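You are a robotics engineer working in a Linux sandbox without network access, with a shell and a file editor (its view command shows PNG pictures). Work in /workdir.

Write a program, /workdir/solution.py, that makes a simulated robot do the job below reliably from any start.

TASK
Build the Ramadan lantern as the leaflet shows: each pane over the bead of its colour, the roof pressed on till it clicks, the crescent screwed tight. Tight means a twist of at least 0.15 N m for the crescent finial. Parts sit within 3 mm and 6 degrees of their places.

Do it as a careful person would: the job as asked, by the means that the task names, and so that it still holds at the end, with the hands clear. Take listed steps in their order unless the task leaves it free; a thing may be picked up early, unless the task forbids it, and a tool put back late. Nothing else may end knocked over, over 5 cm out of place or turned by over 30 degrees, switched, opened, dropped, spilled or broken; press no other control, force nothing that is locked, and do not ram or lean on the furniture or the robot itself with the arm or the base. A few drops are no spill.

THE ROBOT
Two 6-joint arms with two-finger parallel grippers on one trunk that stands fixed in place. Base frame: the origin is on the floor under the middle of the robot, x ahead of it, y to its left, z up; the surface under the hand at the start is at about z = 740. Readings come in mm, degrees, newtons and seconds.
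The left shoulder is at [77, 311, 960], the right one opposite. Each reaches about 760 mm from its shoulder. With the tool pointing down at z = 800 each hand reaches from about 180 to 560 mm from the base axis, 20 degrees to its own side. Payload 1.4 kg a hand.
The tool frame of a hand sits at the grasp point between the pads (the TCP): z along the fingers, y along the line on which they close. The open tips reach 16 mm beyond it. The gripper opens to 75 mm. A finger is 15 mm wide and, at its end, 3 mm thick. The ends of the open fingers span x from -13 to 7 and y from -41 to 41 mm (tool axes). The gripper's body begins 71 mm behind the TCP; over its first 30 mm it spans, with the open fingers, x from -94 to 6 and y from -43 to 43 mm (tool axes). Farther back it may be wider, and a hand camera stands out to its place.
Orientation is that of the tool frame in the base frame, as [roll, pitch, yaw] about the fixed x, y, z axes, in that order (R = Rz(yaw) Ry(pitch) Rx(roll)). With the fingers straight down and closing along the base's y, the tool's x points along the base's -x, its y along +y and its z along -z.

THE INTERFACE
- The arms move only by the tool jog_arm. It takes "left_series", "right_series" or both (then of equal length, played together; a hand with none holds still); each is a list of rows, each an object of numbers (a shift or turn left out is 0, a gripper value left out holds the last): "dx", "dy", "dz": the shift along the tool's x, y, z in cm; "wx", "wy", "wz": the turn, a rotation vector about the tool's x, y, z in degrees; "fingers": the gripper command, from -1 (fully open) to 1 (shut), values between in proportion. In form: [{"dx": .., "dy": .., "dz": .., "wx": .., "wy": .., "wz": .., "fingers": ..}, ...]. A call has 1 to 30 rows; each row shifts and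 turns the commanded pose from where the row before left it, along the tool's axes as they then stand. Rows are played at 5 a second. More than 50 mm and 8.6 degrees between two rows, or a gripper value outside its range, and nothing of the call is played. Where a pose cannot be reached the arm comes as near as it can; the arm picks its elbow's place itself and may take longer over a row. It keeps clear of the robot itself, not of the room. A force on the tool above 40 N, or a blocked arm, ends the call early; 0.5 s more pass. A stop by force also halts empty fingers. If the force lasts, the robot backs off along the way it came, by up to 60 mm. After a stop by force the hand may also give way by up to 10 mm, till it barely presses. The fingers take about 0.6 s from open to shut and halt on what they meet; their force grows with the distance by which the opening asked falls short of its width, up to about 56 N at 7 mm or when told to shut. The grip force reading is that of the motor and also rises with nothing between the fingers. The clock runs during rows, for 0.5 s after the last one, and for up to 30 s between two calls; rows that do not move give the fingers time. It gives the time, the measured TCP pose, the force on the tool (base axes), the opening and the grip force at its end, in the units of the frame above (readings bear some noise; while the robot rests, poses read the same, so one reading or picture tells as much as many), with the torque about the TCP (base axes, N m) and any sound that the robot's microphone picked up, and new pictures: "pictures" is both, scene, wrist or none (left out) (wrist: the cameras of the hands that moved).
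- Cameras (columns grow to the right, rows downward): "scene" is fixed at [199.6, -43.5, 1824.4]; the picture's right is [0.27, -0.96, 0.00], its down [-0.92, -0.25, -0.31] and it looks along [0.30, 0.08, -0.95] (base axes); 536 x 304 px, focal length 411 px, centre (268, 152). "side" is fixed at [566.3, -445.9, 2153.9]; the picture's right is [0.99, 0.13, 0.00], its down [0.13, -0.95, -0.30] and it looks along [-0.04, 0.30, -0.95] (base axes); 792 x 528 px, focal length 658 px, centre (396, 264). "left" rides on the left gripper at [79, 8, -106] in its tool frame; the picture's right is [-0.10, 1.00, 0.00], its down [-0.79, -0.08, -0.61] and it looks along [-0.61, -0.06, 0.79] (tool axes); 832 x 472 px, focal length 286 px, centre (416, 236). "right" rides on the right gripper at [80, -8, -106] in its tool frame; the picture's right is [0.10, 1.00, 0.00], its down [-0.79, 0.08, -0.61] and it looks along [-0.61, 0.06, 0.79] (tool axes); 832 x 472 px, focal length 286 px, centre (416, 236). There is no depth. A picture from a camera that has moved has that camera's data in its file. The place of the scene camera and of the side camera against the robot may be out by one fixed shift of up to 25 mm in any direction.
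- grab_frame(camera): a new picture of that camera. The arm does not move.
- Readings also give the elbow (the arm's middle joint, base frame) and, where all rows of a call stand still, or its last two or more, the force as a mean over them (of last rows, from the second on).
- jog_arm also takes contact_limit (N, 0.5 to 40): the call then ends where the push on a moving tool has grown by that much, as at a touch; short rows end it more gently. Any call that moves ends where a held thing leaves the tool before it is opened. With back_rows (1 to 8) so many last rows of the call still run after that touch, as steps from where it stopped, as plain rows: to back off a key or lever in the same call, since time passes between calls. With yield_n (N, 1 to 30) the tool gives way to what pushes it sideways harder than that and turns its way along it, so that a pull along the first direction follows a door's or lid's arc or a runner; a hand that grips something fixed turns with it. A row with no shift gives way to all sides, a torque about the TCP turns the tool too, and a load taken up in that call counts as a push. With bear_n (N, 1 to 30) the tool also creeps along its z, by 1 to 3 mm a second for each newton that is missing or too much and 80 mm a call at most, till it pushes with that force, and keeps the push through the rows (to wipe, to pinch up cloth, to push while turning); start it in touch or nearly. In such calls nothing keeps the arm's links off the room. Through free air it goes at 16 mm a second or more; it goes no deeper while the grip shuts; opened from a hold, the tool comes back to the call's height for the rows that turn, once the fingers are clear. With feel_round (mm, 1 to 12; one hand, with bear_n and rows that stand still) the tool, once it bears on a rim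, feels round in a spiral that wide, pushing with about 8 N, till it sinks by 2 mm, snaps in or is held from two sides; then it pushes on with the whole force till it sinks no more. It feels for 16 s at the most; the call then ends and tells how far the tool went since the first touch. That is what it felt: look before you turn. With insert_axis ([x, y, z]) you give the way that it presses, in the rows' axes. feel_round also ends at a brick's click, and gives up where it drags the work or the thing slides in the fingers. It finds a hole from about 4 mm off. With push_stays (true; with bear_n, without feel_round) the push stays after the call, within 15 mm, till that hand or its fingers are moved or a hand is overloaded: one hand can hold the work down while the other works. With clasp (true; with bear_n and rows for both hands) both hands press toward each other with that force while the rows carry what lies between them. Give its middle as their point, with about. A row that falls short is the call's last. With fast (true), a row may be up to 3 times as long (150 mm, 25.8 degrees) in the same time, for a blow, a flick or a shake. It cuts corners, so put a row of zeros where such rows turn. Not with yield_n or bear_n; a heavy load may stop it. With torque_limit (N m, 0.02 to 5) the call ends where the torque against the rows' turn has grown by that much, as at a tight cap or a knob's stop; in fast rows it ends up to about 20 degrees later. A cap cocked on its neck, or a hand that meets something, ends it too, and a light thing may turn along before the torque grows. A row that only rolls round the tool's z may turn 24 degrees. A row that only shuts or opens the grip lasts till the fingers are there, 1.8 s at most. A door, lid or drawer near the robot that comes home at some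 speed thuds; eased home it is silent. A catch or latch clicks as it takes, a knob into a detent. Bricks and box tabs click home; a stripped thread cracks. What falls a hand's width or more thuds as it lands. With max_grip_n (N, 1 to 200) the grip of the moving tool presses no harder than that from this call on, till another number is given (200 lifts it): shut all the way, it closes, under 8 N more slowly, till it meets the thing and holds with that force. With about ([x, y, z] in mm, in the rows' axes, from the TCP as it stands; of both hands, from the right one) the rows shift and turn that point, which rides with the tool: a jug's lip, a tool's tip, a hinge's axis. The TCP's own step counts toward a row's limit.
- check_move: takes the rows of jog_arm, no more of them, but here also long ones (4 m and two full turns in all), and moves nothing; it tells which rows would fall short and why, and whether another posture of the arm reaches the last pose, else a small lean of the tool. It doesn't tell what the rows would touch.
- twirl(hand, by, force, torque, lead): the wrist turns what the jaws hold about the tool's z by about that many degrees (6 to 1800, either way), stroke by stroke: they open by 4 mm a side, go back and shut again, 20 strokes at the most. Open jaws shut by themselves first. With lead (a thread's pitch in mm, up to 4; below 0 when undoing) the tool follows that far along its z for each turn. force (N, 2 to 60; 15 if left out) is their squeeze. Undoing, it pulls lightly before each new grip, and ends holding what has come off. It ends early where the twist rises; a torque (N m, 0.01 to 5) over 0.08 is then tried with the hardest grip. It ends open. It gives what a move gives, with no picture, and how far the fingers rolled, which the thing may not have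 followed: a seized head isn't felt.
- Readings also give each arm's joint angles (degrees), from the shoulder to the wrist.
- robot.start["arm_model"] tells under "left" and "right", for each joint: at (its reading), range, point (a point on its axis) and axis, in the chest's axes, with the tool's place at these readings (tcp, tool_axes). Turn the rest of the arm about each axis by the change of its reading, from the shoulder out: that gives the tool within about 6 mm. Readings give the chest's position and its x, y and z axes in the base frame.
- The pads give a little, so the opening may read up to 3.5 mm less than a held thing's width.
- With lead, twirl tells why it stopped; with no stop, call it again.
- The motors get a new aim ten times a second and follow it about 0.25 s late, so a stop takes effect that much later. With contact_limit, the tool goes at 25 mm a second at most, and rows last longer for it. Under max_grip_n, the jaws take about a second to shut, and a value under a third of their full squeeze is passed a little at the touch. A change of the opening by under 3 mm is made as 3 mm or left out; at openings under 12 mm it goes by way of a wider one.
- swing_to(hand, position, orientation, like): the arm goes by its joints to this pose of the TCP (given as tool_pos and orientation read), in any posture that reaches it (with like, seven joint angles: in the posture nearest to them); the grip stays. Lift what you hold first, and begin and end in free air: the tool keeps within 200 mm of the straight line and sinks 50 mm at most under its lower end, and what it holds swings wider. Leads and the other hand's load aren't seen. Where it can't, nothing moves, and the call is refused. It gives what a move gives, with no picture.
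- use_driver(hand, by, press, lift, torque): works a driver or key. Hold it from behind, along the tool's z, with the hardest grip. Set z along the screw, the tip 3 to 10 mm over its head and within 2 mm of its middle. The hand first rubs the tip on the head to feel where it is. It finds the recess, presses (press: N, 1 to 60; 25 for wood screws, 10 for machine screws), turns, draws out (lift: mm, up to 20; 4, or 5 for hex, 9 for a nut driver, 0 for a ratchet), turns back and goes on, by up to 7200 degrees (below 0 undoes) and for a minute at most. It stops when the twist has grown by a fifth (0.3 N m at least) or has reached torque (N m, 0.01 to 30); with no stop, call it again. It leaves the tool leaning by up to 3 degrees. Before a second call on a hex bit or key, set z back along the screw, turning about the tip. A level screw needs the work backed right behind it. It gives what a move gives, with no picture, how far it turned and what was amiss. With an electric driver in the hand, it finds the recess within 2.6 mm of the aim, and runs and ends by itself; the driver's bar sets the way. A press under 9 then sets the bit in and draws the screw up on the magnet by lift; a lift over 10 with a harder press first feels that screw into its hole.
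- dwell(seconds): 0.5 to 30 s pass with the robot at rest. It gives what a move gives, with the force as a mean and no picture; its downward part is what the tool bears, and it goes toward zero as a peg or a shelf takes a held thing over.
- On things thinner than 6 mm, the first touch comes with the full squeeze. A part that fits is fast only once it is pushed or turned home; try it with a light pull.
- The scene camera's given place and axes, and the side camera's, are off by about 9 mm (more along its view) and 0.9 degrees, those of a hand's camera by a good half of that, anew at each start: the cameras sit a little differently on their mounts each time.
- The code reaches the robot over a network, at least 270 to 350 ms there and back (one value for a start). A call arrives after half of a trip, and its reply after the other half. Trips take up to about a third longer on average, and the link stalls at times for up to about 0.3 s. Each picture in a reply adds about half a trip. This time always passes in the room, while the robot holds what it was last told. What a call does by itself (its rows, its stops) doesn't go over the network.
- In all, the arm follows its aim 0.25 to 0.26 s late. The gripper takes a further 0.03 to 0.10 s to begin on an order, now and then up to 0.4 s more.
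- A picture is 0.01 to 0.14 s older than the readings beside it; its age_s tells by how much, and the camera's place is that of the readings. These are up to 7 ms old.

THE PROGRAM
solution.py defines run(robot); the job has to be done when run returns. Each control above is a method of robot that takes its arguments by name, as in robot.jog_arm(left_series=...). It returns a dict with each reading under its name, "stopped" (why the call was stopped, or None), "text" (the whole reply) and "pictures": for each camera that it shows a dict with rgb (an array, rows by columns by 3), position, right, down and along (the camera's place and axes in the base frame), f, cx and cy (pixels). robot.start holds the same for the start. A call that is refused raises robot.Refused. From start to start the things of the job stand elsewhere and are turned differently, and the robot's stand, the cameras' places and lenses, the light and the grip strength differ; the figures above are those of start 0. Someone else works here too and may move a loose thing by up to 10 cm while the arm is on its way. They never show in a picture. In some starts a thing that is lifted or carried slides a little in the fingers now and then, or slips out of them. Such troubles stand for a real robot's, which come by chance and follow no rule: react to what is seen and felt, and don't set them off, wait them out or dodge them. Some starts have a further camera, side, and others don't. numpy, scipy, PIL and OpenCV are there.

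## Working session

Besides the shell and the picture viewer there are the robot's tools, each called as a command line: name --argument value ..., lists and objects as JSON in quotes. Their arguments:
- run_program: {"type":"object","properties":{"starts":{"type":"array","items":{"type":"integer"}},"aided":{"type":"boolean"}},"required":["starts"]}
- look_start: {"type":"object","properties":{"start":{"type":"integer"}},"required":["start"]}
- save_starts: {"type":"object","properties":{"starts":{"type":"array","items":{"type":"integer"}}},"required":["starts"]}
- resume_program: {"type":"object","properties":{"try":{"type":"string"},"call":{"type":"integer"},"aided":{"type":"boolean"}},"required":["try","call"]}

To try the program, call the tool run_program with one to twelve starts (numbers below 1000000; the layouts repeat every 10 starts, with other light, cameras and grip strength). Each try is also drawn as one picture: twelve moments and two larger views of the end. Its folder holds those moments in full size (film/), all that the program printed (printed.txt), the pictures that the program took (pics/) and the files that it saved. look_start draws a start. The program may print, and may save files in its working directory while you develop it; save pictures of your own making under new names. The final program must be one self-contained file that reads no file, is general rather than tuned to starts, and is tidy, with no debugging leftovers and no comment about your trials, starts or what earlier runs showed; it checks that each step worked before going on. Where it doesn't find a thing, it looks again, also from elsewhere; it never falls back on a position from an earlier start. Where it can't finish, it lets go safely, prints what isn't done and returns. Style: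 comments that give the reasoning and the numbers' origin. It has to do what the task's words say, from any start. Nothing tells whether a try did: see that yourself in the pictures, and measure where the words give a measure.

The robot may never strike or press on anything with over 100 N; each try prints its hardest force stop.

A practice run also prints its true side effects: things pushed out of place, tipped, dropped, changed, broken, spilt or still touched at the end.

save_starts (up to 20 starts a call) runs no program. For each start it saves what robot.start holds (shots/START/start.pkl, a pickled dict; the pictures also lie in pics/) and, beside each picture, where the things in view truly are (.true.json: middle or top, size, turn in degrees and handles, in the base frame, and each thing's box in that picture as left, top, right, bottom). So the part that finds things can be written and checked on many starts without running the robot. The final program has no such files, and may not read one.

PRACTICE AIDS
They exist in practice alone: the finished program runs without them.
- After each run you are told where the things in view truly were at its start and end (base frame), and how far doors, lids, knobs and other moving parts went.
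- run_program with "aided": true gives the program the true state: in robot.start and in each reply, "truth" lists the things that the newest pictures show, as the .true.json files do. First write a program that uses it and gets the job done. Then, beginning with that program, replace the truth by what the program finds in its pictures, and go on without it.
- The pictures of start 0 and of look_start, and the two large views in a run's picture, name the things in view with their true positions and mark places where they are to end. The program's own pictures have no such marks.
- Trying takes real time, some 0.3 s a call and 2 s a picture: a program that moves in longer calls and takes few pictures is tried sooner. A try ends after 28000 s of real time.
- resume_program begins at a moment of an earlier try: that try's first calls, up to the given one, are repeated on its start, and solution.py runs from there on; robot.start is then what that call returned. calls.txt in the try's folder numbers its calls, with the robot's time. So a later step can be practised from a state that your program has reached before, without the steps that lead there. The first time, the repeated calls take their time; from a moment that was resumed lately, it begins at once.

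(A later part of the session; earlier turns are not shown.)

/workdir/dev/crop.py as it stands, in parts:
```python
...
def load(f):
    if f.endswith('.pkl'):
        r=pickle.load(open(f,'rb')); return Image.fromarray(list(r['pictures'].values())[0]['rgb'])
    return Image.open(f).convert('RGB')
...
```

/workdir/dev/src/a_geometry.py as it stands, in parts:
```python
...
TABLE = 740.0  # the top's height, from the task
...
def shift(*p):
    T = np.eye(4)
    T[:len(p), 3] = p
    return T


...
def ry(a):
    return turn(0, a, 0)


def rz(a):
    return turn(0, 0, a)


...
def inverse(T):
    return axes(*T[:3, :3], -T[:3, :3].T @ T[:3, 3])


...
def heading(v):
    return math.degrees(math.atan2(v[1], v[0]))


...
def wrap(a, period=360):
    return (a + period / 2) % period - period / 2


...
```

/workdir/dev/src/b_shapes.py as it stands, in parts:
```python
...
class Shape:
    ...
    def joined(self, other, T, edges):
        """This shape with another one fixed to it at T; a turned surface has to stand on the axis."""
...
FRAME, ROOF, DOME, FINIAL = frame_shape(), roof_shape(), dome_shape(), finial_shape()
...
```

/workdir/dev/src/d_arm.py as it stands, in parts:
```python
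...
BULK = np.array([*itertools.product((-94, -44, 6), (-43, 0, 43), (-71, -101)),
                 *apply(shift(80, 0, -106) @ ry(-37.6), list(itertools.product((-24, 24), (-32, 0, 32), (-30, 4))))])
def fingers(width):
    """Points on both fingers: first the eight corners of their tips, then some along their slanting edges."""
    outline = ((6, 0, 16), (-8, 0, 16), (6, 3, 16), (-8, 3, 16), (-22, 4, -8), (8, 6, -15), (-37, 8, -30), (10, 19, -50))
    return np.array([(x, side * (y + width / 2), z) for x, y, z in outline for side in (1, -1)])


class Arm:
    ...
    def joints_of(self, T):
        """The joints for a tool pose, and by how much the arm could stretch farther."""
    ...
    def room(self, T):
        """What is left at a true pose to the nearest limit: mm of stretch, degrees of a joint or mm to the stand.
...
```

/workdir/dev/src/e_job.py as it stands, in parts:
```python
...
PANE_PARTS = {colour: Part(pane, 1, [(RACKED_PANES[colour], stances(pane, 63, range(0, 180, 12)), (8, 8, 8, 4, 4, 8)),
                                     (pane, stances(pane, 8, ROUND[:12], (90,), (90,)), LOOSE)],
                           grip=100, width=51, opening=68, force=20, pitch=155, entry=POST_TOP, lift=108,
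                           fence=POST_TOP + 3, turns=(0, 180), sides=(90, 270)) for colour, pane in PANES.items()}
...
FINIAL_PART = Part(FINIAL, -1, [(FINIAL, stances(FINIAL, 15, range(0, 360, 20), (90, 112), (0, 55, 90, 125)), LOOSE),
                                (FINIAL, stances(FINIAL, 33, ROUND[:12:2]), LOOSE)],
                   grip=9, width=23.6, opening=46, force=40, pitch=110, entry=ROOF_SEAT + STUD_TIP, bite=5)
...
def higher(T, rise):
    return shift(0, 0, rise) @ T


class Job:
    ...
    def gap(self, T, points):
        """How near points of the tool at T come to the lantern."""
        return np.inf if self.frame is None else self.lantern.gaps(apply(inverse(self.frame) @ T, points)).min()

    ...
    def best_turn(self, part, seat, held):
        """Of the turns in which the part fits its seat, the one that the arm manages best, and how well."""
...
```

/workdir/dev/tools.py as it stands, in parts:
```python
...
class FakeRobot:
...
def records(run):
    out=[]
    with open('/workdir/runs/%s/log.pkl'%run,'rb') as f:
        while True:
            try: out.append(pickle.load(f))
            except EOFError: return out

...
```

```bash
cd /workdir/dev && cat ../runs/024_start114/out.txt | cut -c1-170 | grep -v -E 'held|errors|plan' | sed -n 1,400p | awk 'NR<14 || /=====|took|inspect|down|sunk|turn|roof|dome|finial|press|TEXT|STOP/' | cut -c1-150 | head -170
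```

```text
#3 lantern 0.85 467 [520.3 -3.8 746.4 | yaw -28.1 tilt 1.8]
#4 lantern 0.88 480 [522.0 -6.6 746.3 | yaw -28.0 tilt 1.9]
#5 lantern 0.91 565 [506.9 -7.7 739.9 | yaw -28.3 tilt 0.8]
#6 lantern 0.9 525 [514.8 -9.6 739.2 | yaw -30.4 tilt 0.7]
#7 lantern 0.92 420 [507.1 -10.0 740.5 | yaw -30.8 tilt 0.4]
#14 lantern 0.89 527 [338.5 -43.6 738.3 | yaw -33.0 tilt 0.2]
#15 lantern 0.91 414 [337.6 -43.2 739.2 | yaw -33.0 tilt 0.4]
#22 lantern 0.92 648 [299.5 -22.0 739.8 | yaw -35.5 tilt 0.2]
#23 lantern 0.9 652 [298.0 -23.8 740.4 | yaw -35.4 tilt 0.7]
#24 lantern 0.92 592 [301.0 -23.5 739.7 | yaw -36.0 tilt 0.4]
#25 lantern 0.9 566 [301.8 -23.9 738.0 | yaw -36.7 tilt 0.0]
#27 lantern 0.86 605 [295.5 -32.7 740.7 | yaw -33.5 tilt 3.3]
#28 lantern 0.87 585 [314.9 -16.3 742.7 | yaw -33.7 tilt 0.7]
#30 ===== candle
#43 turn 19.05
#52 sunk 11.8 [1.61 0.95 2.81]
#61 sunk -0.68 [-0.97 -0.13 -9.69]
#67 down 2.08 [ 1.25 -0.75  2.09 -0.38  0.46  0.05]
#70 inspect 0.94 64 (np.float64(0.88), array([-0.55, -0.14,  2.52,  0.04, -0.85,  0.  ]))
#70 took 126.72 154.0
#70 ===== red pane
#83 turn 18.99
#93 sunk 0.7 [ 0.44 -2.81 -8.28]
#101 sunk 0.27 [ 0.9  -2.46 -8.71]
#107 down -0.56 [-0.15 -5.96 -0.52 -0.2   0.28 -0.11]
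#110 inspect 0.7 27 (np.float64(0.73), array([-0.  , -0.27, -2.2 ,  0.46,  0.03,  0.81]))
#110 took 121.43 221.1
#110 ===== red pane
#123 turn 19.24
#136 sunk -0.62 [ 0.01 -2.   -9.63]
#149 sunk -1.79 [ -0.36  -2.48 -10.8 ]
#162 sunk -0.09 [ 0.89 -1.32 -9.09]
#175 sunk 5.32 [ 0.16 -1.78 -3.68]
#184 sunk 4.61 [ 1.71 -1.36 -4.39]
#200 sunk 0.0 [ 2.06 -2.79 -9.  ]
#212 sunk -0.68 [-0.11 -0.38 -9.68]
#216 down 0.65 [-0.29 -6.75  0.63 -0.92 -0.06 -0.02]
#219 inspect 0.95 32 (np.float64(1.0), array([-0.  , -0.38,  1.28, -0.57,  0.02,  0.45]))
#219 took 349.63 378.4
#219 ===== green pane
#235 turn 9.74
#246 sunk 3.79 [-2.47 -0.57 -5.21]
#251 down 0.53 [-2.47 -6.28  0.57 -1.04  0.04  0.1 ]
#254 inspect 0.87 40 (np.float64(1.0), array([ 0.  , -0.44,  1.04, -0.8 ,  0.05,  0.91]))
#254 took 125.3 439.9
#254 ===== green pane
#290 turn 17.74
#303 sunk -2.63 [ -0.62  -1.68 -11.64]
#313 down 0.55 [-1.1  -7.29  0.56 -1.18  0.77  0.5 ]
#316 inspect 0.98 26 (np.float64(0.93), array([-0.  , -0.32, -2.18,  0.56,  0.01,  0.26]))
#316 took 272.35 573.0
#316 ===== blue pane
#329 turn 4.55
#343 sunk -3.06 [ -1.2   -0.81 -12.05]
#350 down 0.79 [ 1.59 -4.21  0.83 -1.14  0.66 -0.  ]
#353 inspect 0.82 51 (np.float64(0.73), array([ 0.  ,  0.61,  2.71,  0.13, -0.02, -0.42]))
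#353 took 146.38 639.3
#353 ===== blue pane
#367 turn 11.49
#381 sunk -0.43 [-0.04 -0.5  -9.42]
#388 down 0.15 [ 1.12 -4.76  0.3  -1.35  0.44  0.23]
#391 inspect 0.99 37 (np.float64(0.6), array([-0.  , -0.86, -0.5 , -0.03,  0.01,  0.23]))
#391 took 151.87 708.0
#391 ===== roof
#393 spot roof 0.92 264 [388.1 -270.8 749.8 | yaw 0.9 tilt 1.0]
#394 spot roof 0.92 400 [388.5 -269.5 749.6 | yaw 0.9 tilt 0.7]
#395 spot roof 0.95 366 [388.1 -268.3 750.0 | yaw 0.8 tilt 0.7]
#396 spot roof 0.94 367 [387.8 -268.0 750.2 | yaw 0.8 tilt 0.6]
#407 turn 19.67
roof: the lantern has been moved; trying again
#419 turn 14.28
roof: the lantern has been moved; trying again
#426 turn 13.6
#439 sunk 6.69 [ 1.49 -1.37  1.71]
roof: the lantern has been moved; trying again
#443 turn 13.41
#450 sunk -0.12 [-0.23 -0.57 -5.12]
#454 down 3.08 [ 0.64  0.35  3.07  2.35  0.97 -0.18]
#455 press 6 [299.82 -20.16 861.94] [-3.3, -0.5, 4.2] 
#456 press 10 [300.12 -21.42 859.36] [-2.1, -2.0, 8.3] 
#457 press 14 [299.65 -22.09 858.24] [0.8, -2.2, 13.4] 
#458 press 18 [297.94 -22.55 856.96] [0.6, 0.0, 16.4] 
#459 TEXT heard: snap
#459 press 22 [296.54 -22.9  855.25] [-1.8, -1.7, 19.6] heard: snap
#460 press 26 [294.26 -24.71 851.66] [-0.9, 0.5, 23.1] heard: snap
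#464 inspect 0.57 310 (np.float64(0.54), array([-1.46, -2.46,  5.15,  0.33, -0.84,  2.32]))
#464 took 372.29 854.5
#464 ===== dome
#465 spot dome 0.95 92 [514.4 -424.6 745.6 | yaw -0.0 tilt 0.3]
#466 spot dome 0.95 69 [511.4 -423.0 747.5 | yaw -0.0 tilt 0.8]
#467 spot dome 0.88 96 [510.6 -420.6 749.5 | yaw -0.0 tilt 1.5]
#468 spot dome 0.93 97 [510.9 -418.4 749.8 | yaw -0.0 tilt 1.4]
#469 spot dome 0.94 96 [510.8 -418.7 750.0 | yaw -0.0 tilt 1.8]
#482 turn 19.59
#490 sunk -0.64 [ 0.11 -0.11 -9.64]
#493 down 0.37 [0.34 0.65 0.37 0.19 0.68 0.19]
#496 inspect 0.96 73 (np.float64(0.53), array([ 0.55,  0.01, -0.54, -0.03,  0.72,  0.  ]))
#496 took 109.1 917.2
#496 ===== finial
#497 spot finial 0.52 67 [379.8 -441.1 764.4 | yaw 58.4 tilt 120.0]
#498 spot finial 0.94 104 [399.8 -448.2 753.1 | yaw -107.0 tilt 106.8]
finial: it lies out of reach; trying again
#500 spot finial 0.55 71 [379.4 -440.1 765.0 | yaw -124.1 tilt 118.7]
#501 spot finial 0.93 104 [399.8 -448.8 753.1 | yaw -108.3 tilt 106.6]
finial: it lies out of reach; trying again
#503 spot finial 0.57 77 [381.2 -441.4 764.5 | yaw 60.5 tilt 116.2]
#504 spot finial 0.92 103 [400.0 -447.9 751.9 | yaw -107.5 tilt 105.0]
finial: it lies out of reach; trying again
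#506 spot finial 0.55 72 [382.7 -442.9 765.1 | yaw -130.6 tilt 121.1]
#507 spot finial 0.92 104 [400.5 -448.8 750.4 | yaw -110.0 tilt 104.0]
finial: it lies out of reach; trying again
#509 spot finial 0.58 76 [380.7 -440.6 765.0 | yaw 67.8 tilt 116.4]
#510 spot finial 0.92 104 [400.7 -449.1 750.9 | yaw -107.6 tilt 105.1]
finial: it lies out of reach; trying again
#512 spot finial 0.59 72 [381.4 -441.7 765.3 | yaw 59.7 tilt 116.0]
#513 spot finial 0.91 104 [400.0 -448.8 752.7 | yaw -110.9 tilt 106.5]
finial: it lies out of reach; trying again
#515 spot finial 0.56 70 [381.5 -441.8 765.8 | yaw 58.2 tilt 119.6]
#516 spot finial 0.92 104 [399.7 -448.7 753.3 | yaw -109.2 tilt 106.8]
finial: it lies out of reach; trying again
#518 spot finial 0.53 82 [382.3 -443.4 762.9 | yaw 63.6 tilt 115.1]
#519 spot finial 0.92 104 [400.6 -448.6 750.8 | yaw -107.8 tilt 104.5]
finial: it lies out of reach; trying again
```

View /workdir/pics/m.png

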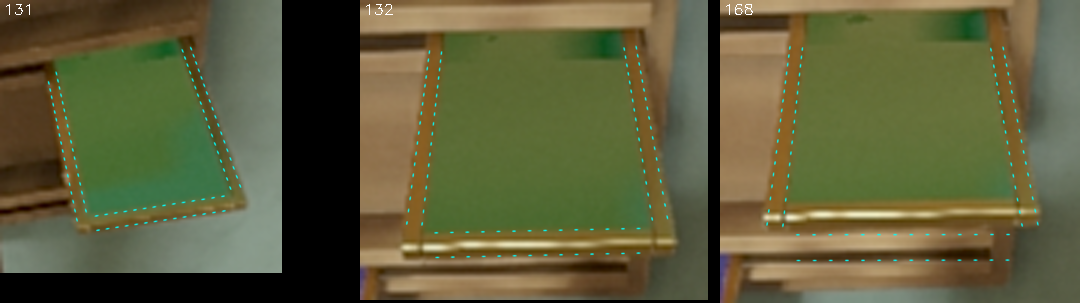

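View /workdir/runs/024_start114/film.png

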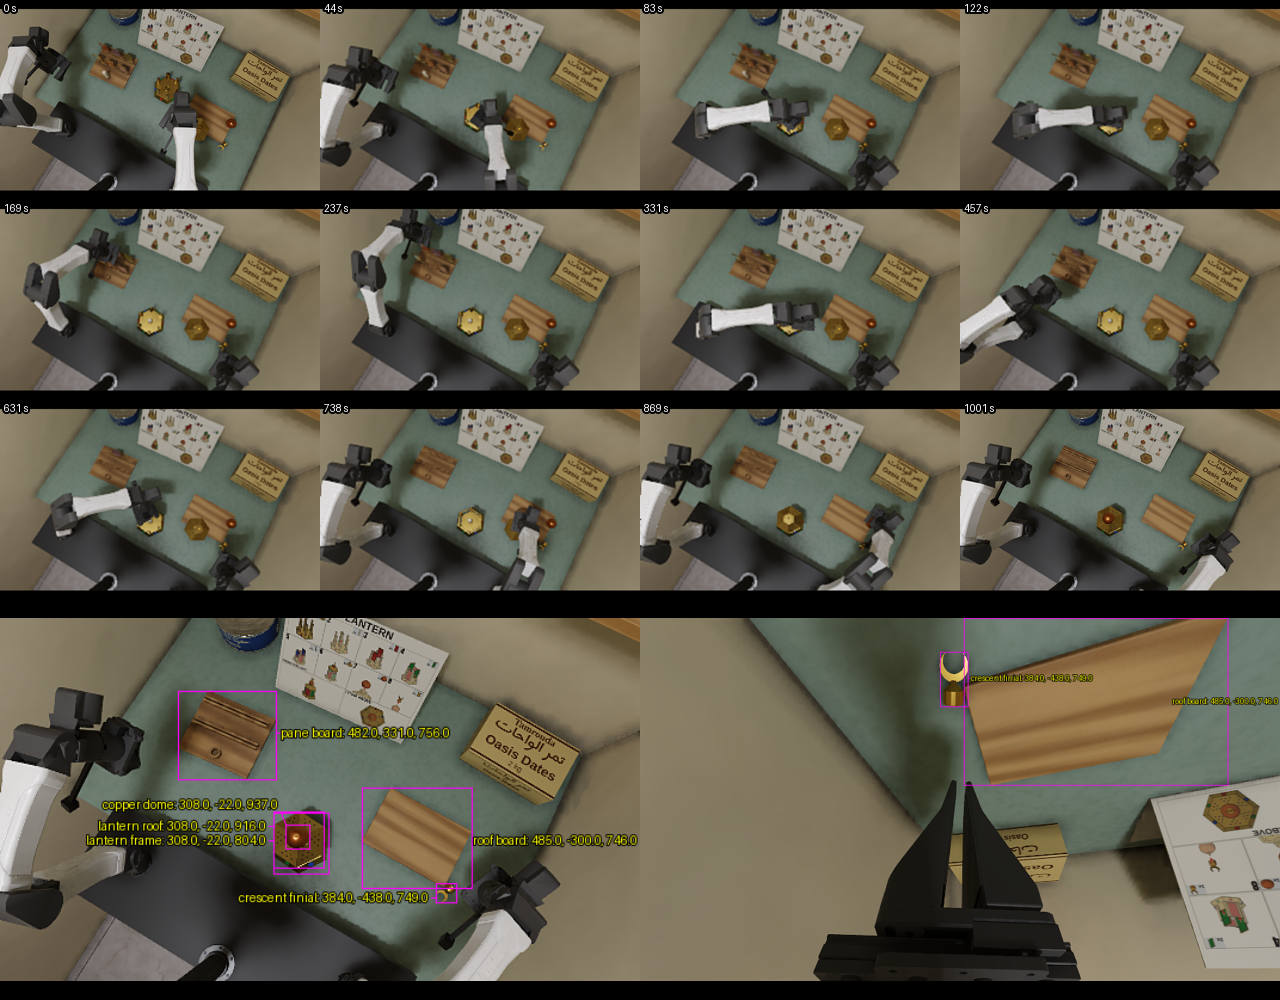

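```bash
cd /workdir/dev && cat lib.py; ls ../shots | tr '\n' ' '; cat > f1.py <<'E'
from lib import *
import json
for s in range(10):
    th=json.load(open('/workdir/shots/%d/pics/000_scene.true.json'%s))['things']
    print(s,' '.join('%s(%d,%d,%d y%d t%d)'%(t['name'].split()[0][:2]+t['name'].split()[-1][:3],*t['centre'],t['yaw'],t['tilt']) for t in th if any(k in t['name'] for k in('pane','frame','roof','dome','finial','candle'))))
E
python f1.py
```

```text
import glob as _g, os as _o, pickle, time, sys
for _f in sorted(_g.glob('/workdir/dev/src/[a-e]_*.py')): exec(compile(open(_f).read(),_f,'exec'))
np.set_printoptions(precision=2,suppress=True,linewidth=200)
exec(open('/workdir/dev/tools.py').read())
0 1 10 11 12 13 14 15 16 17 18 19 2 27 28 3 37 38 4 47 48 5 57 58 6 67 7 77 8 87 9 97 0 lafra(550,26,804 y-114 t0) tacan(460,317,795 y-82 t0) repan(524,326,803 y-82 t0) grpan(513,402,803 y-82 t0) blpan(535,251,803 y-82 t0) repan(585,412,803 y-82 t0) grpan(607,262,803 y-82 t0) blpan(596,337,803 y-82 t0) codom(562,-397,773 y117 t0) laroo(512,-251,808 y-111 t0) crfin(427,-448,749 y22 t106) roboa(493,-281,746 y-77 t0) paboa(529,327,756 y-82 t0)
1 lafra(557,27,804 y81 t0) tacan(405,374,795 y-91 t0) repan(470,373,803 y-91 t0) grpan(471,449,803 y-91 t0) blpan(469,297,803 y-91 t0) repan(544,448,803 y-91 t0) grpan(542,296,803 y-91 t0) blpan(543,372,803 y-91 t0) codom(504,-382,768 y42 t22) laroo(492,-185,808 y-87 t0) crfin(432,-379,756 y8 t124) paboa(475,373,756 y-91 t0) roboa(495,-237,746 y-87 t0)
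2 lafra(526,-15,804 y114 t0) tacan(459,323,795 y-84 t0) repan(524,330,803 y-84 t0) grpan(516,406,803 y-84 t0) blpan(531,255,803 y-84 t0) repan(588,413,803 y-84 t0) grpan(604,262,803 y-84 t0) blpan(596,338,803 y-84 t0) codom(436,-422,768 y-24 t20) laroo(486,-247,808 y139 t0) crfin(510,-383,761 y-16 t106) roboa(535,-300,746 y-90 t0) paboa(529,331,756 y-84 t0)
3 lafra(564,-31,804 y-11 t0) tacan(406,275,795 y-80 t0) repan(470,286,803 y-80 t0) grpan(457,361,803 y-80 t0) blpan(483,212,803 y-80 t0) repan(529,374,803 y-80 t0) grpan(555,224,803 y-80 t0) blpan(542,299,803 y-80 t0) codom(515,-321,773 y-173 t0) laroo(401,-477,803 y-64 t6) crfin(378,-323,753 y56 t88) paboa(475,287,756 y-80 t0) roboa(485,-346,746 y-84 t0)
4 lafra(516,-16,804 y88 t0) tacan(412,324,795 y-85 t0) repan(477,330,803 y-85 t0) grpan(470,406,803 y-85 t0) blpan(483,254,803 y-85 t0) repan(543,412,803 y-85 t0) grpan(556,261,803 y-85 t0) blpan(549,336,803 y-85 t0) codom(518,-421,773 y-132 t0) laroo(396,-270,808 y-59 t0) crfin(384,-438,749 y-109 t106) roboa(485,-300,746 y-90 t0) paboa(482,331,756 y-85 t0)
5 lafra(521,-134,804 y-140 t0) tacan(452,175,795 y-91 t0) repan(517,174,803 y-91 t0) grpan(518,250,803 y-91 t0) blpan(516,98,803 y-91 t0) repan(591,249,803 y-91 t0) grpan(589,97,803 y-91 t0) blpan(590,173,803 y-91 t0) codom(596,-596,768 y47 t22) laroo(465,-392,808 y127 t0) crfin(426,-553,749 y-10 t106) roboa(535,-450,746 y-90 t0) paboa(522,174,756 y-91 t0)
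6 lafra(557,13,804 y-72 t0) tacan(408,305,795 y-94 t0) repan(473,300,803 y-94 t0) grpan(479,376,803 y-94 t0) blpan(467,224,803 y-94 t0) repan(552,370,803 y-94 t0) grpan(540,218,803 y-94 t0) blpan(546,294,803 y-94 t0) codom(530,-418,773 y-118 t0) laroo(393,-300,807 y-121 t9) crfin(415,-485,753 y-129 t88) roboa(489,-359,746 y-97 t0) paboa(478,299,756 y-94 t0)
7 lafra(420,-155,804 y116 t0) tacan(412,203,795 y-86 t0) repan(477,208,803 y-86 t0) grpan(472,284,803 y-86 t0) blpan(483,132,803 y-86 t0) repan(545,289,803 y-86 t0) grpan(555,137,803 y-86 t0) blpan(550,213,803 y-86 t0) codom(504,-575,773 y171 t0) laroo(505,-421,808 y-101 t0) crfin(410,-515,761 y-166 t106) paboa(482,208,756 y-86 t0) roboa(496,-473,746 y-101 t0)
8 lafra(464,-145,804 y147 t0) tacan(406,188,795 y-85 t0) repan(471,194,803 y-85 t0) grpan(464,269,803 y-85 t0) blpan(478,118,803 y-85 t0) repan(537,276,803 y-85 t0) grpan(550,124,803 y-85 t0) blpan(544,200,803 y-85 t0) codom(549,-572,773 y25 t2) laroo(436,-395,808 y145 t0) crfin(576,-412,753 y-105 t87) paboa(476,194,756 y-85 t0) roboa(482,-452,746 y-95 t0)
9 lafra(527,-68,804 y47 t0) tacan(411,290,795 y-81 t0) repan(476,300,803 y-81 t0) grpan(464,375,803 y-81 t0) blpan(488,225,803 y-81 t0) repan(536,387,803 y-81 t0) grpan(560,237,803 y-81 t0) blpan(548,312,803 y-81 t0) codom(508,-488,768 y89 t20) laroo(517,-289,808 y-174 t0) crfin(408,-404,757 y-56 t119) paboa(481,301,756 y-81 t0) roboa(501,-339,746 y-94 t0)
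```

```bash
cd /workdir/dev && cat > f2.py <<'E'
from lib import *
for run in ('024_start110','024_start114'):
    n=0
    for r in records(run):
        if r['kind']=='call' and r['call']<=23:
            rep=r['rep']; t=[t for t in rep.get('truth',[]) if 'frame' in t['name']]
            if 6<r['call']<23: print(r['call'],r['name'],len(r['args'].get('right_series',[])),rep['right_tool_pos'],rep['right_orientation'],rep['right_width'],rep['right_ft_force'],[(x['centre'],x['yaw'],x['tilt']) for x in t])
E
python f2.py
```

```text
7 jog_arm 4 [528.2, -25.7, 898.8] [179.3, 30.6, -115.7] 50.3 [-0.4, -0.1, 0.8] [([550.0, 26.0, 804.0], -114.0, 0)]
8 jog_arm 5 [525.8, -23.2, 855.7] [179.6, 30.1, -115.1] 50.3 [0.0, 0.3, 1.7] [([550.0, 26.0, 804.0], -114.0, 0)]
9 jog_arm 1 [525.9, -22.7, 855.3] [179.7, 30.2, -114.9] 20.1 [-1.4, -0.8, 1.3] [([550.0, 26.0, 804.0], -114.0, 0)]
10 jog_arm 26 [259.6, -56.3, 857.6] [178.7, 27.1, -116.4] 14.8 [2.3, 0.8, -6.2] [([317.0, -58.0, 805.0], -175.0, 0)]
11 jog_arm 4 [258.8, -56.7, 855.8] [178.9, 27.2, -116.3] 14.8 [-0.6, -5.6, 8.5] [([317.0, -58.0, 804.0], -176.0, 0)]
12 jog_arm 1 [263.6, -48.5, 856.6] [179.5, 29.5, -115.3] 49.8 [0.0, -0.8, 1.2] [([317.0, -58.0, 804.0], -176.0, 0)]
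13 jog_arm 3 [263.8, -48.0, 902.1] [179.3, 29.6, -115.1] 49.8 [-0.7, -1.6, -1.9] [([317.0, -58.0, 804.0], -176.0, 0)]
14 jog_arm 6 [237.7, -63.7, 981.6] [179.1, 17.7, -128.5] 6.1 [-0.4, -1.2, -1.3] [([317.0, -58.0, 804.0], -176.0, 0)]
15 jog_arm 14 [223.2, -27.0, 964.0] [-179.5, 27.2, 162.4] 6.1 [1.7, 1.4, 2.1] [([317.0, -58.0, 804.0], -176.0, 0)]
16 jog_arm 20 [321.9, -84.7, 972.9] [-180.0, 8.5, -88.4] 6.1 [1.7, 1.8, 1.0] [([317.0, -58.0, 804.0], -176.0, 0)]
17 jog_arm 11 [242.7, -147.7, 945.8] [178.6, 38.1, -131.5] 6.1 [-1.4, 0.4, 1.1] [([317.0, -58.0, 804.0], -176.0, 0)]
18 jog_arm 10 [261.6, -358.7, 1029.5] [179.1, 19.9, 178.1] 6.1 [-0.8, 0.0, -0.4] [([317.0, -58.0, 804.0], -176.0, 0)]
19 jog_arm 0 [261.7, -358.9, 1029.7] [179.1, 19.9, 178.1] 6.1 [-0.6, 1.2, -2.2] [([317.0, -58.0, 804.0], -176.0, 0)]
20 jog_arm 0 [261.8, -359.0, 1029.8] [179.1, 20.0, 178.1] 6.1 [-0.9, 1.2, -1.2] [([317.0, -58.0, 804.0], -176.0, 0)]
21 jog_arm 0 [261.9, -359.1, 1030.0] [179.2, 20.0, 178.0] 6.1 [-0.4, 1.3, -0.9] [([317.0, -58.0, 804.0], -176.0, 0)]
22 jog_arm 0 [262.1, -359.3, 1030.5] [179.2, 20.0, 178.0] 6.1 [-0.2, -0.2, -0.9] [([317.0, -58.0, 804.0], -176.0, 0)]
7 jog_arm 6 [519.1, -68.1, 905.6] [-176.1, 25.8, -86.4] 50.0 [1.6, 0.3, 1.9] [([516.0, -16.0, 804.0], 88.0, 0)]
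8 jog_arm 5 [515.7, -66.6, 852.1] [-176.5, 25.3, -86.6] 50.0 [2.5, 0.6, 0.8] [([516.0, -16.0, 804.0], 88.0, 0)]
9 jog_arm 1 [515.8, -66.6, 851.9] [-176.4, 25.3, -86.5] 20.2 [-0.6, -0.7, 0.9] [([516.0, -16.0, 804.0], 88.0, 0)]
10 jog_arm 22 [295.9, -58.9, 854.6] [-177.6, 23.6, -88.3] 14.8 [2.7, 0.8, -6.2] [([347.0, -46.0, 805.0], 26.0, 0)]
11 jog_arm 4 [295.5, -59.3, 852.5] [-177.6, 23.5, -88.2] 14.8 [1.2, -2.3, 6.3] [([346.0, -47.0, 804.0], 26.0, 0)]
12 jog_arm 1 [295.7, -52.8, 851.0] [-177.1, 24.9, -87.3] 50.0 [0.2, 0.4, 0.6] [([346.0, -47.0, 804.0], 26.0, 0)]
13 jog_arm 3 [295.2, -54.5, 893.7] [-177.4, 24.8, -87.2] 50.0 [0.2, -0.2, -1.7] [([346.0, -47.0, 804.0], 26.0, 0)]
14 jog_arm 9 [252.1, -60.5, 986.3] [-178.7, 19.8, -124.7] 6.1 [0.6, -0.7, -1.1] [([346.0, -47.0, 804.0], 26.0, 0)]
15 jog_arm 8 [348.9, -97.2, 899.6] [-177.3, 20.9, -89.5] 50.0 [0.3, -0.2, 1.3] [([346.0, -47.0, 804.0], 26.0, 0)]
16 jog_arm 5 [344.6, -96.6, 854.1] [-177.1, 21.3, -88.7] 50.0 [0.0, 0.0, 1.8] [([346.0, -47.0, 804.0], 26.0, 0)]
17 jog_arm 1 [344.1, -96.5, 853.8] [-177.2, 21.3, -88.8] 20.2 [0.3, 0.1, 1.4] [([346.0, -47.0, 804.0], 26.0, 0)]
18 jog_arm 9 [298.0, -64.1, 865.5] [-175.9, 18.6, -89.8] 20.2 [1.2, -1.8, -1.7] [([306.0, -20.0, 810.0], 24.0, 5)]
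19 jog_arm 5 [298.3, -70.4, 856.3] [-176.4, 17.8, -90.6] 20.2 [3.2, -5.2, 3.9] [([306.0, -24.0, 806.0], 24.0, 1)]
20 jog_arm 1 [294.7, -53.4, 856.7] [-176.6, 21.0, -88.6] 50.0 [0.3, -1.1, 2.0] [([307.0, -25.0, 804.0], 24.0, 0)]
21 jog_arm 3 [294.7, -54.7, 901.6] [-176.6, 20.9, -88.6] 50.0 [-0.2, -0.8, -0.8] [([307.0, -25.0, 804.0], 24.0, 0)]
22 jog_arm 9 [258.4, -73.1, 988.3] [-178.9, 19.6, -127.3] 6.1 [0.2, -0.6, -2.0] [([307.0, -25.0, 804.0], 24.0, 0)]
```

```bash
cd /workdir/dev && cat > f3.py <<'E'
from lib import *
job=Job(FakeRobot(pickle.load(open('/workdir/shots/0/start.pkl','rb'))))
P=PANE_PARTS['red']
job.arm=job.left
print('take: room at grip / +30 by pitch')
for x,y,yaw in ((607,262,-82),(589,97,-91),(585,412,-82),(544,448,-91),(620,450,-82),(620,80,-82)):
    pose=shift(x,y,752)@rz(yaw); out=[]
    for pitch in range(135,171,5):
        out.append(max(min(job.arm.room(pose@shift(0,0,100)@rz(s)@ry(pitch)),job.arm.room(higher(pose,30)@shift(0,0,100)@rz(s)@ry(pitch))) for s in (90,270)))
    print(x,y,np.round(out))
lant=copy.copy(FRAME)
for pitch in (145,150,155):
    print('pane placing, pitch',pitch,'rows x, cols y',list(range(-120,121,30)))
    for x in range(280,441,20):
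        row=[]
        for y in range(-120,121,30):
            m=99
            for yaw in range(0,360,15):
                job.frame=shift(x,y,TABLE); job.lantern=FRAME
                job.frame=job.frame@rz(yaw%60)
                seat=rz(yaw-yaw%60)@shift(0,52,24)
                m=min(m,job.best_turn(P,seat,inverse(shift(0,0,100)@rz(90)@ry(pitch)))[0])
            row.append(m)
        print(x,np.round(row).astype(int))
E
time python f3.py
```

```text
take: room at grip / +30 by pitch
607 262 [ 74.  67.  57.  39.  18.  -3. -23. -43.]
589 97 [ 71.  58.  38.  18.  -2. -22. -41. -57.]
585 412 [ 69.  70.  60.  50.  30.   9. -12. -32.]
544 448 [62. 68. 62. 53. 44. 34. 16. -3.]
620 450 [ 73.  52.  31.  10. -11. -32. -53. -69.]
620 80 [ 34.  16.  -2. -21. -39. -58. -76. -91.]
pane placing, pitch 145 rows x, cols y [-120, -90, -60, -30, 0, 30, 60, 90, 120]
280 [-48 -48 -47 -40 -42 -45 -48 -51 -54]
300 [-51 -44 -46 -37 -37 -37 -37 -40 -44]
320 [-34 -31 -31 -31 -31 -31 -31 -31 -31]
340 [-46 -26 -24 -11 -11 -11 -11 -11 -11]
360 [-57 -33 -23 -11  -2  -1  -1   1   4]
380 [-64 -47 -25 -21  -8  -5  -4   2   4]
400 [-77 -57 -35 -20 -17 -11  -5   1   2]
420 [-89 -67 -46 -30 -23 -18  -8  -1  -1]
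440 [-100  -78  -60  -44  -28  -23  -12   -6   -6]
pane placing, pitch 150 rows x, cols y [-120, -90, -60, -30, 0, 30, 60, 90, 120]
280 [-40 -41 -36 -38 -40 -40 -40 -40 -40]
300 [-33 -33 -33 -27 -29 -32 -33 -33 -33]
320 [-35 -21 -13 -13 -13 -13 -13 -13 -13]
340 [-45 -25 -21  -7  -1   3   2   2   4]
360 [-56 -33 -22 -11  -2   0   0   2   5]
380 [-63 -46 -25 -20  -7  -4  -2   2   5]
400 [-77 -57 -36 -19 -16  -9  -4   1   2]
420 [-88 -67 -47 -30 -22 -16  -7  -1   0]
440 [-99 -79 -60 -44 -28 -22 -12  -5  -4]
pane placing, pitch 155 rows x, cols y [-120, -90, -60, -30, 0, 30, 60, 90, 120]
280 [-35 -31 -22 -22 -24 -27 -30 -34 -35]
300 [-27 -20 -15 -15 -15 -15 -15 -15 -15]
320 [-36 -20 -11  -5   1   4   4   4   4]
340 [-45 -24 -18  -7   0   3   3   3   5]
360 [-56 -32 -21 -10  -2   1   2   3   6]
380 [-63 -45 -25 -20  -7  -3  -1   2   5]
400 [-76 -56 -37 -19 -15  -8  -3   2   3]
420 [-88 -68 -48 -31 -21 -14  -6   0   0]
440 [-99 -80 -61 -44 -27 -21 -12  -5  -3]
real	0m5.922s
user	0m5.894s
sys	0m0.066s
```

```bash
cd /workdir/dev && cat > f4.py <<'E'
from lib import *
job=Job(FakeRobot(pickle.load(open('/workdir/shots/0/start.pkl','rb'))))
P=PANE_PARTS['red']
job.arm=a=job.left
YS=list(range(-120,121,30))
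def room(face,pitch):
    best=-99
    for t in (0,180):
        T=job.frame@rz(face)@shift(0,52,24)@rz(t)@shift(0,0,100)@rz(90)@ry(pitch)
        best=max(best,min(a.room(higher(T,25)),a.room(higher(T,104+15))))
    return best
for back in (145,150):
    print('back pitch<=',back,YS)
    for x in range(260,421,20):
        row=[]
        for y in YS:
            job.frame=shift(x,y,TABLE); m=99
            for face in range(0,180,10):
                f=[max(room(face+h,p) for p in range(135,171,5)) for h in (0,180)]
                b=[max(room(face+h,p) for p in range(135,back+1,5)) for h in (0,180)]
                m=min(m,max(min(f[0],b[1]),min(f[1],b[0])))
            row.append(m)
        print(x,np.round(row).astype(int))
def table(name,f):
    print(name,YS)
    for x in range(260,421,20): print(x,np.round([f(x,y) for y in YS]).astype(int))
def top(arm,z,pitches):
    def f(x,y):
        h=heading(np.array([x,y,0])-arm.base)
        return min(min(arm.room(shift(x,y,TABLE+zz)@rz(h)@ry(p)) for zz in z) for p in pitches)
    return f
R=job.right
table('roof 160',top(R,(178,211),(160,)))
table('dome 150',top(R,(195,276),(150,)))
table('finial 90..120',top(R,(233,266),(90,120)))
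def screw(arm):
    def f(x,y):
        h=heading(np.array([x,y,0])-arm.base)
        return min(arm.room(shift(x,y,TABLE+237)@rz(h+d)@ry(167)) for d in range(-90,91,30))
    return f
table('screw right',screw(R)); table('screw left',screw(a))
E
time python f4.py
```

```text
back pitch<= 145 [-120, -90, -60, -30, 0, 30, 60, 90, 120]
260 [-19  -4   2   2   2   2   2   2   2]
280 [-19  -6   1   4   7   9  10  12  11]
300 [-19 -11  -2   3   6   8  10  11  12]
320 [-29 -19  -5   1   5   7   9  10  11]
340 [-40 -19 -10  -1   2   5   8   9  10]
360 [-50 -29 -19  -6   0   3   6   8   9]
380 [-61 -37 -19 -13  -4   2   4   6   8]
400 [-70 -49 -32 -19  -9  -2   1   4   6]
420 [-81 -63 -44 -25 -19  -8  -2   2   4]
back pitch<= 150 [-120, -90, -60, -30, 0, 30, 60, 90, 120]
260 [-19  -4   2   2   2   2   2   2   2]
280 [-19  -6   1   4   7   9  10  12  11]
300 [-19 -11  -2   3   6   8  10  11  12]
320 [-29 -19  -5   1   5   7   9  10  11]
340 [-40 -19 -10  -1   2   5   8   9  10]
360 [-50 -29 -18  -6   0   3   6   8   9]
380 [-61 -37 -19 -13  -4   2   4   6   8]
400 [-70 -49 -32 -19  -9  -2   1   4   6]
420 [-81 -63 -44 -25 -18  -8  -2   2   4]
roof 160 [-120, -90, -60, -30, 0, 30, 60, 90, 120]
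260 [38 39 39 39 38 37 35 32 28]
280 [39 39 39 38 37 36 34 31 26]
300 [39 39 39 38 37 35 33 29 24]
320 [39 39 38 37 36 34 31 27 21]
340 [39 38 38 36 35 33 29 25 11]
360 [38 38 37 35 33 31 27 22  1]
380 [38 37 36 34 32 29 25 11 -9]
400 [ 37  36  34  32  30  26  20   0 -21]
420 [ 35  34  33  30  27  23   7 -12 -32]
dome 150 [-120, -90, -60, -30, 0, 30, 60, 90, 120]
260 [33 35 36 37 37 36 35 33 31]
280 [35 36 36 37 37 36 35 32 29]
300 [36 36 37 37 36 35 34 31 28]
320 [36 37 37 37 36 35 33 30 26]
340 [37 37 37 36 35 34 32 28 18]
360 [37 37 36 36 34 33 30 26  9]
380 [37 36 36 35 33 31 28 18 -1]
400 [ 36  36  35  34  32  29  26   8 -11]
420 [ 36  35  34  32  30  27  15  -3 -22]
finial 90..120 [-120, -90, -60, -30, 0, 30, 60, 90, 120]
260 [-19 -15 -12  -8  -3   2   8  14  19]
280 [-15 -13 -10  -5  -1   4  10  16  22]
300 [-13 -11  -7  -3   2   7  12  18  23]
320 [-11  -8  -4   0   4  10  15  21  23]
340 [-8 -5 -1  3  7 12 18 22 24]
360 [-5 -2  2  6 10 15 21 23 25]
380 [-2  1  5  9 14 19 22 24 26]
400 [ 2  5  9 13 17 22 23 25 27]
420 [ 6  9 12 16 21 23 25 27 29]
screw right [-120, -90, -60, -30, 0, 30, 60, 90, 120]
260 [ 12  12  12  11   9   6   3  -3 -19]
280 [ 12  12  11  10   8   5   1  -6 -18]
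300 [ 12  11  10   9   6   3  -1 -10 -20]
320 [ 11  11   9   7   5   1  -4 -18 -29]
340 [ 11  10   8   6   3  -1  -9 -18 -39]
360 [ 10   8   7   4   0  -5 -18 -28 -49]
380 [  8   7   5   2  -3 -11 -19 -39 -59]
400 [  6   5   2  -2  -8 -18 -30 -50 -70]
420 [  4   2  -1  -6 -18 -24 -43 -62 -82]
screw left [-120, -90, -60, -30, 0, 30, 60, 90, 120]
260 [-19  -3   3   6   9  11  12  12  12]
280 [-18  -6   1   5   8  10  11  12  12]
300 [-20 -10  -1   3   6   9  10  11  12]
320 [-29 -18  -4   1   5   7   9  11  11]
340 [-39 -18  -9  -1   3   6   8  10  11]
360 [-49 -28 -18  -5   0   4   7   8  10]
380 [-59 -39 -19 -11  -3   2   5   7   8]
400 [-70 -50 -30 -18  -8  -2   2   5   6]
420 [-82 -62 -43 -24 -18  -6  -1   2   4]
real	0m29.073s
user	0m28.596s
sys	0m0.093s
```

```bash
cd /workdir/dev && cat > f5.py <<'E'
from lib import *
job=Job(FakeRobot(pickle.load(open('/workdir/shots/0/start.pkl','rb'))))
job.lantern=FRAME.joined(ROOF,shift(0,0,120),True).joined(DOME,shift(0,0,176),True)
P=FINIAL_PART; seat=shift(0,0,224); a=job.arm
for xy in ((300,10),(320,30),(285,-10)):
  job.frame=shift(*xy,TABLE); print(xy)
  for pitch in list(range(60,131,10))+list(range(150,301,10)):
    held=inverse(shift(0,0,9)@ry(pitch))
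    m,t=job.best_turn(P,seat,held); T=job.frame@t@inverse(held)
    print(' ',pitch,round(m,1),'az',round(wrap(heading(t[:,0])-heading(job.frame[:3,3]-a.base))),'room',round(a.room(T)),round(a.room(higher(T,33))),'gap',round(job.gap(T,np.r_[BULK,fingers(46)[8:]]),1),np.round(a.joints_of(T)[0]))
E
time python f5.py
```

```text
(300, 10)
  60 -58.0 az -7 room -58 -48 gap 0.7 [  58.   48.  158. -146.  -11.   -6.]
  70 -37.6 az -7 room -38 -24 gap 3.0 [  58.   32.  163. -126.  -12.   -4.]
  80 -9.9 az -7 room -10 2 gap 6.7 [ 58.  13. 165. -98. -13.  -2.]
  90 13.5 az 38 room 15 18 gap 16.4 [ 31.   8. 150. -68.  59.   0.]
  100 17.2 az 38 room 22 27 gap 23.0 [ 33.  -1. 143. -34.  56. -15.]
  110 19.4 az -7 room 20 26 gap 25.4 [ 56. -13. 145. -22. -11.   4.]
  120 19.4 az -7 room 30 36 gap 25.1 [ 56. -11. 135.  -4.  -9.   5.]
  130 19.4 az -7 room 41 48 gap 25.5 [ 55.  -6. 124.  13.  -7.   6.]
  150 19.5 az -7 room 46 38 gap 28.4 [53.  9. 99. 42. -4.  7.]
  160 19.6 az -7 room 31 23 gap 28.9 [53. 18. 86. 57. -3.  7.]
  170 7.9 az -7 room 16 8 gap 28.3 [52. 28. 71. 72. -1.  7.]
  180 1.4 az 113 room 9 1 gap 27.3 [  59.   23.   78.   79.    0. -106.]
  190 5.5 az 113 room 15 7 gap 27.0 [  63.   21.   84.   73.  -10. -102.]
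  200 9.1 az 113 room 19 12 gap 26.3 [ 67.  20.  88.  69. -20. -99.]
  210 12.1 az 113 room 23 16 gap 25.4 [ 70.  20.  93.  65. -30. -95.]
  220 14.6 az 113 room 26 20 gap 22.2 [ 73.  21.  97.  61. -40. -92.]
  230 14.5 az -112 room 29 22 gap 19.0 [29. 24. 99. 59. 50. 88.]
  240 14.2 az -112 room 28 25 gap 15.6 [ 27.  27. 101.  57.  60.  85.]
  250 12.8 az -112 room 18 18 gap 12.4 [ 26.  31. 102.  56.  70.  80.]
  260 6.0 az -112 room 9 9 gap 10.0 [ 26.  37. 101.  61.  79.  70.]
  270 -41.1 az 113 room -37 -41 gap 7.7 [ 77.  59.  86. 125. -88.  -0.]
  280 -44.7 az 128 room -45 -39 gap -8.1 [  75.   55.  133. -133.  -72.  147.]
  290 -50.8 az 158 room -51 -49 gap -0.4 [  64.   60.  145. -139.  -32.  167.]
  300 -59.2 az 173 room -59 -57 gap -1.5 [  56.   68.  139. -147.   -9.  175.]
(320, 30)
  60 -50.6 az -7 room -51 -42 gap 0.7 [  56.   46.  152. -139.  -10.   -6.]
  70 -31.4 az -7 room -31 -20 gap 3.0 [  56.   32.  157. -119.  -11.   -4.]
  80 -6.8 az -7 room -7 6 gap 6.7 [ 56.  16. 158. -95. -11.  -2.]
  90 17.8 az -37 room 21 24 gap 19.9 [ 71.  12. 144. -66. -56.  -0.]
  100 18.4 az -22 room 20 24 gap 23.0 [ 64.  -1. 145. -42. -33.   7.]
  110 19.5 az -7 room 25 31 gap 25.4 [ 55.  -6. 140. -23. -10.   4.]
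  120 19.5 az -7 room 36 42 gap 25.1 [ 55.  -4. 129.  -5.  -8.   5.]
  130 19.5 az -7 room 47 54 gap 25.5 [ 54.   0. 118.  12.  -7.   6.]
  150 19.6 az -7 room 44 37 gap 28.4 [53. 15. 92. 44. -4.  7.]
  160 19.6 az -7 room 29 21 gap 28.9 [52. 24. 77. 59. -2.  7.]
  170 2.4 az -7 room 12 2 gap 28.3 [52. 35. 59. 76. -1.  6.]
  180 -2.5 az 113 room 6 -3 gap 27.3 [  58.   30.   68.   82.    0. -107.]
  190 3.2 az 113 room 12 4 gap 27.0 [  62.   27.   74.   76.  -10. -104.]
  200 7.6 az 113 room 18 10 gap 26.3 [  65.   26.   80.   70.  -20. -100.]
  210 11.2 az 113 room 21 15 gap 25.4 [ 69.  25.  85.  66. -30. -97.]
  220 14.3 az 113 room 23 20 gap 22.2 [ 71.  26.  90.  61. -40. -95.]
  230 14.4 az -112 room 28 21 gap 19.0 [30. 29. 91. 60. 50. 90.]
  240 14.1 az -112 room 28 24 gap 15.6 [29. 32. 94. 57. 60. 87.]
  250 12.6 az -112 room 18 18 gap 12.4 [28. 35. 95. 56. 70. 83.]
  260 5.7 az -112 room 8 8 gap 10.0 [28. 40. 95. 57. 80. 77.]
  270 -46.1 az 113 room -42 -46 gap 7.7 [ 75.  64.  76. 130. -90.  -0.]
  280 -35.9 az 128 room -36 -33 gap -8.1 [  73.   55.  128. -124.  -70.  151.]
  290 -45.5 az 143 room -45 -41 gap -0.4 [  67.   61.  132. -133.  -48.  156.]
  300 -52.9 az 158 room -53 -49 gap 3.9 [  60.   67.  130. -141.  -26.  164.]
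(285, -10)
  60 -65.8 az 8 room -66 -55 gap 1.8 [  46.   50.  163. -154.   12.    7.]
  70 -44.1 az -7 room -44 -28 gap 3.0 [  59.   33.  169. -132.  -13.   -5.]
  80 -12.5 az -7 room -12 -3 gap 6.7 [  59.   10.  170. -100.  -13.   -2.]
  90 8.9 az 38 room 10 13 gap 16.4 [ 29.   4. 155. -69.  61.   0.]
  100 15.0 az 38 room 18 22 gap 23.0 [ 31.  -6. 147. -32.  58. -16.]
  110 17.5 az 23 room 19 25 gap 25.4 [ 39. -15. 146. -16.  33. -14.]
  120 19.4 az -7 room 26 32 gap 25.1 [ 56. -17. 139.  -2.  -9.   5.]
  130 19.4 az -7 room 37 43 gap 25.5 [ 55. -12. 128.  14.  -8.   6.]
  150 19.5 az -7 room 46 39 gap 28.4 [ 53.   3. 105.  42.  -4.   7.]
  160 19.6 az -7 room 33 25 gap 28.9 [53. 12. 93. 55. -3.  7.]
  170 10.9 az -7 room 19 11 gap 28.3 [52. 22. 80. 69. -1.  7.]
  180 2.9 az 113 room 11 4 gap 27.3 [  59.   18.   86.   77.    0. -106.]
  190 6.9 az 113 room 16 9 gap 27.0 [  63.   16.   91.   72.  -10. -102.]
  200 10.1 az 113 room 20 13 gap 26.3 [ 68.  15.  95.  67. -20. -98.]
  210 12.8 az 113 room 24 17 gap 25.4 [ 72.  15.  99.  64. -30. -94.]
  220 14.8 az 113 room 27 20 gap 22.2 [ 75.  17. 103.  61. -40. -90.]
  230 14.6 az -112 room 29 22 gap 19.0 [ 27.  20. 105.  59.  50.  86.]
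  240 14.4 az -112 room 28 23 gap 15.6 [ 25.  23. 107.  58.  60.  81.]
  250 13.3 az -112 room 19 19 gap 12.4 [ 25.  28. 107.  59.  69.  74.]
  260 6.8 az -112 room 9 9 gap 10.0 [ 25.  36. 105.  68.  79.  61.]
  270 -36.9 az 113 room -32 -37 gap 7.7 [ 79.  55.  94. 120. -86.  -0.]
  280 -45.8 az -142 room -46 -46 gap -6.5 [  31.   51.  150. -130.   58. -164.]
  290 -57.8 az -157 room -58 -52 gap -0.4 [  39.   62.  150. -146.   33. -166.]
  300 -65.9 az 173 room -66 -62 gap -1.5 [  56.   70.  144. -154.   -9.  175.]
real	0m2.245s
user	0m1.568s
sys	0m0.234s
```

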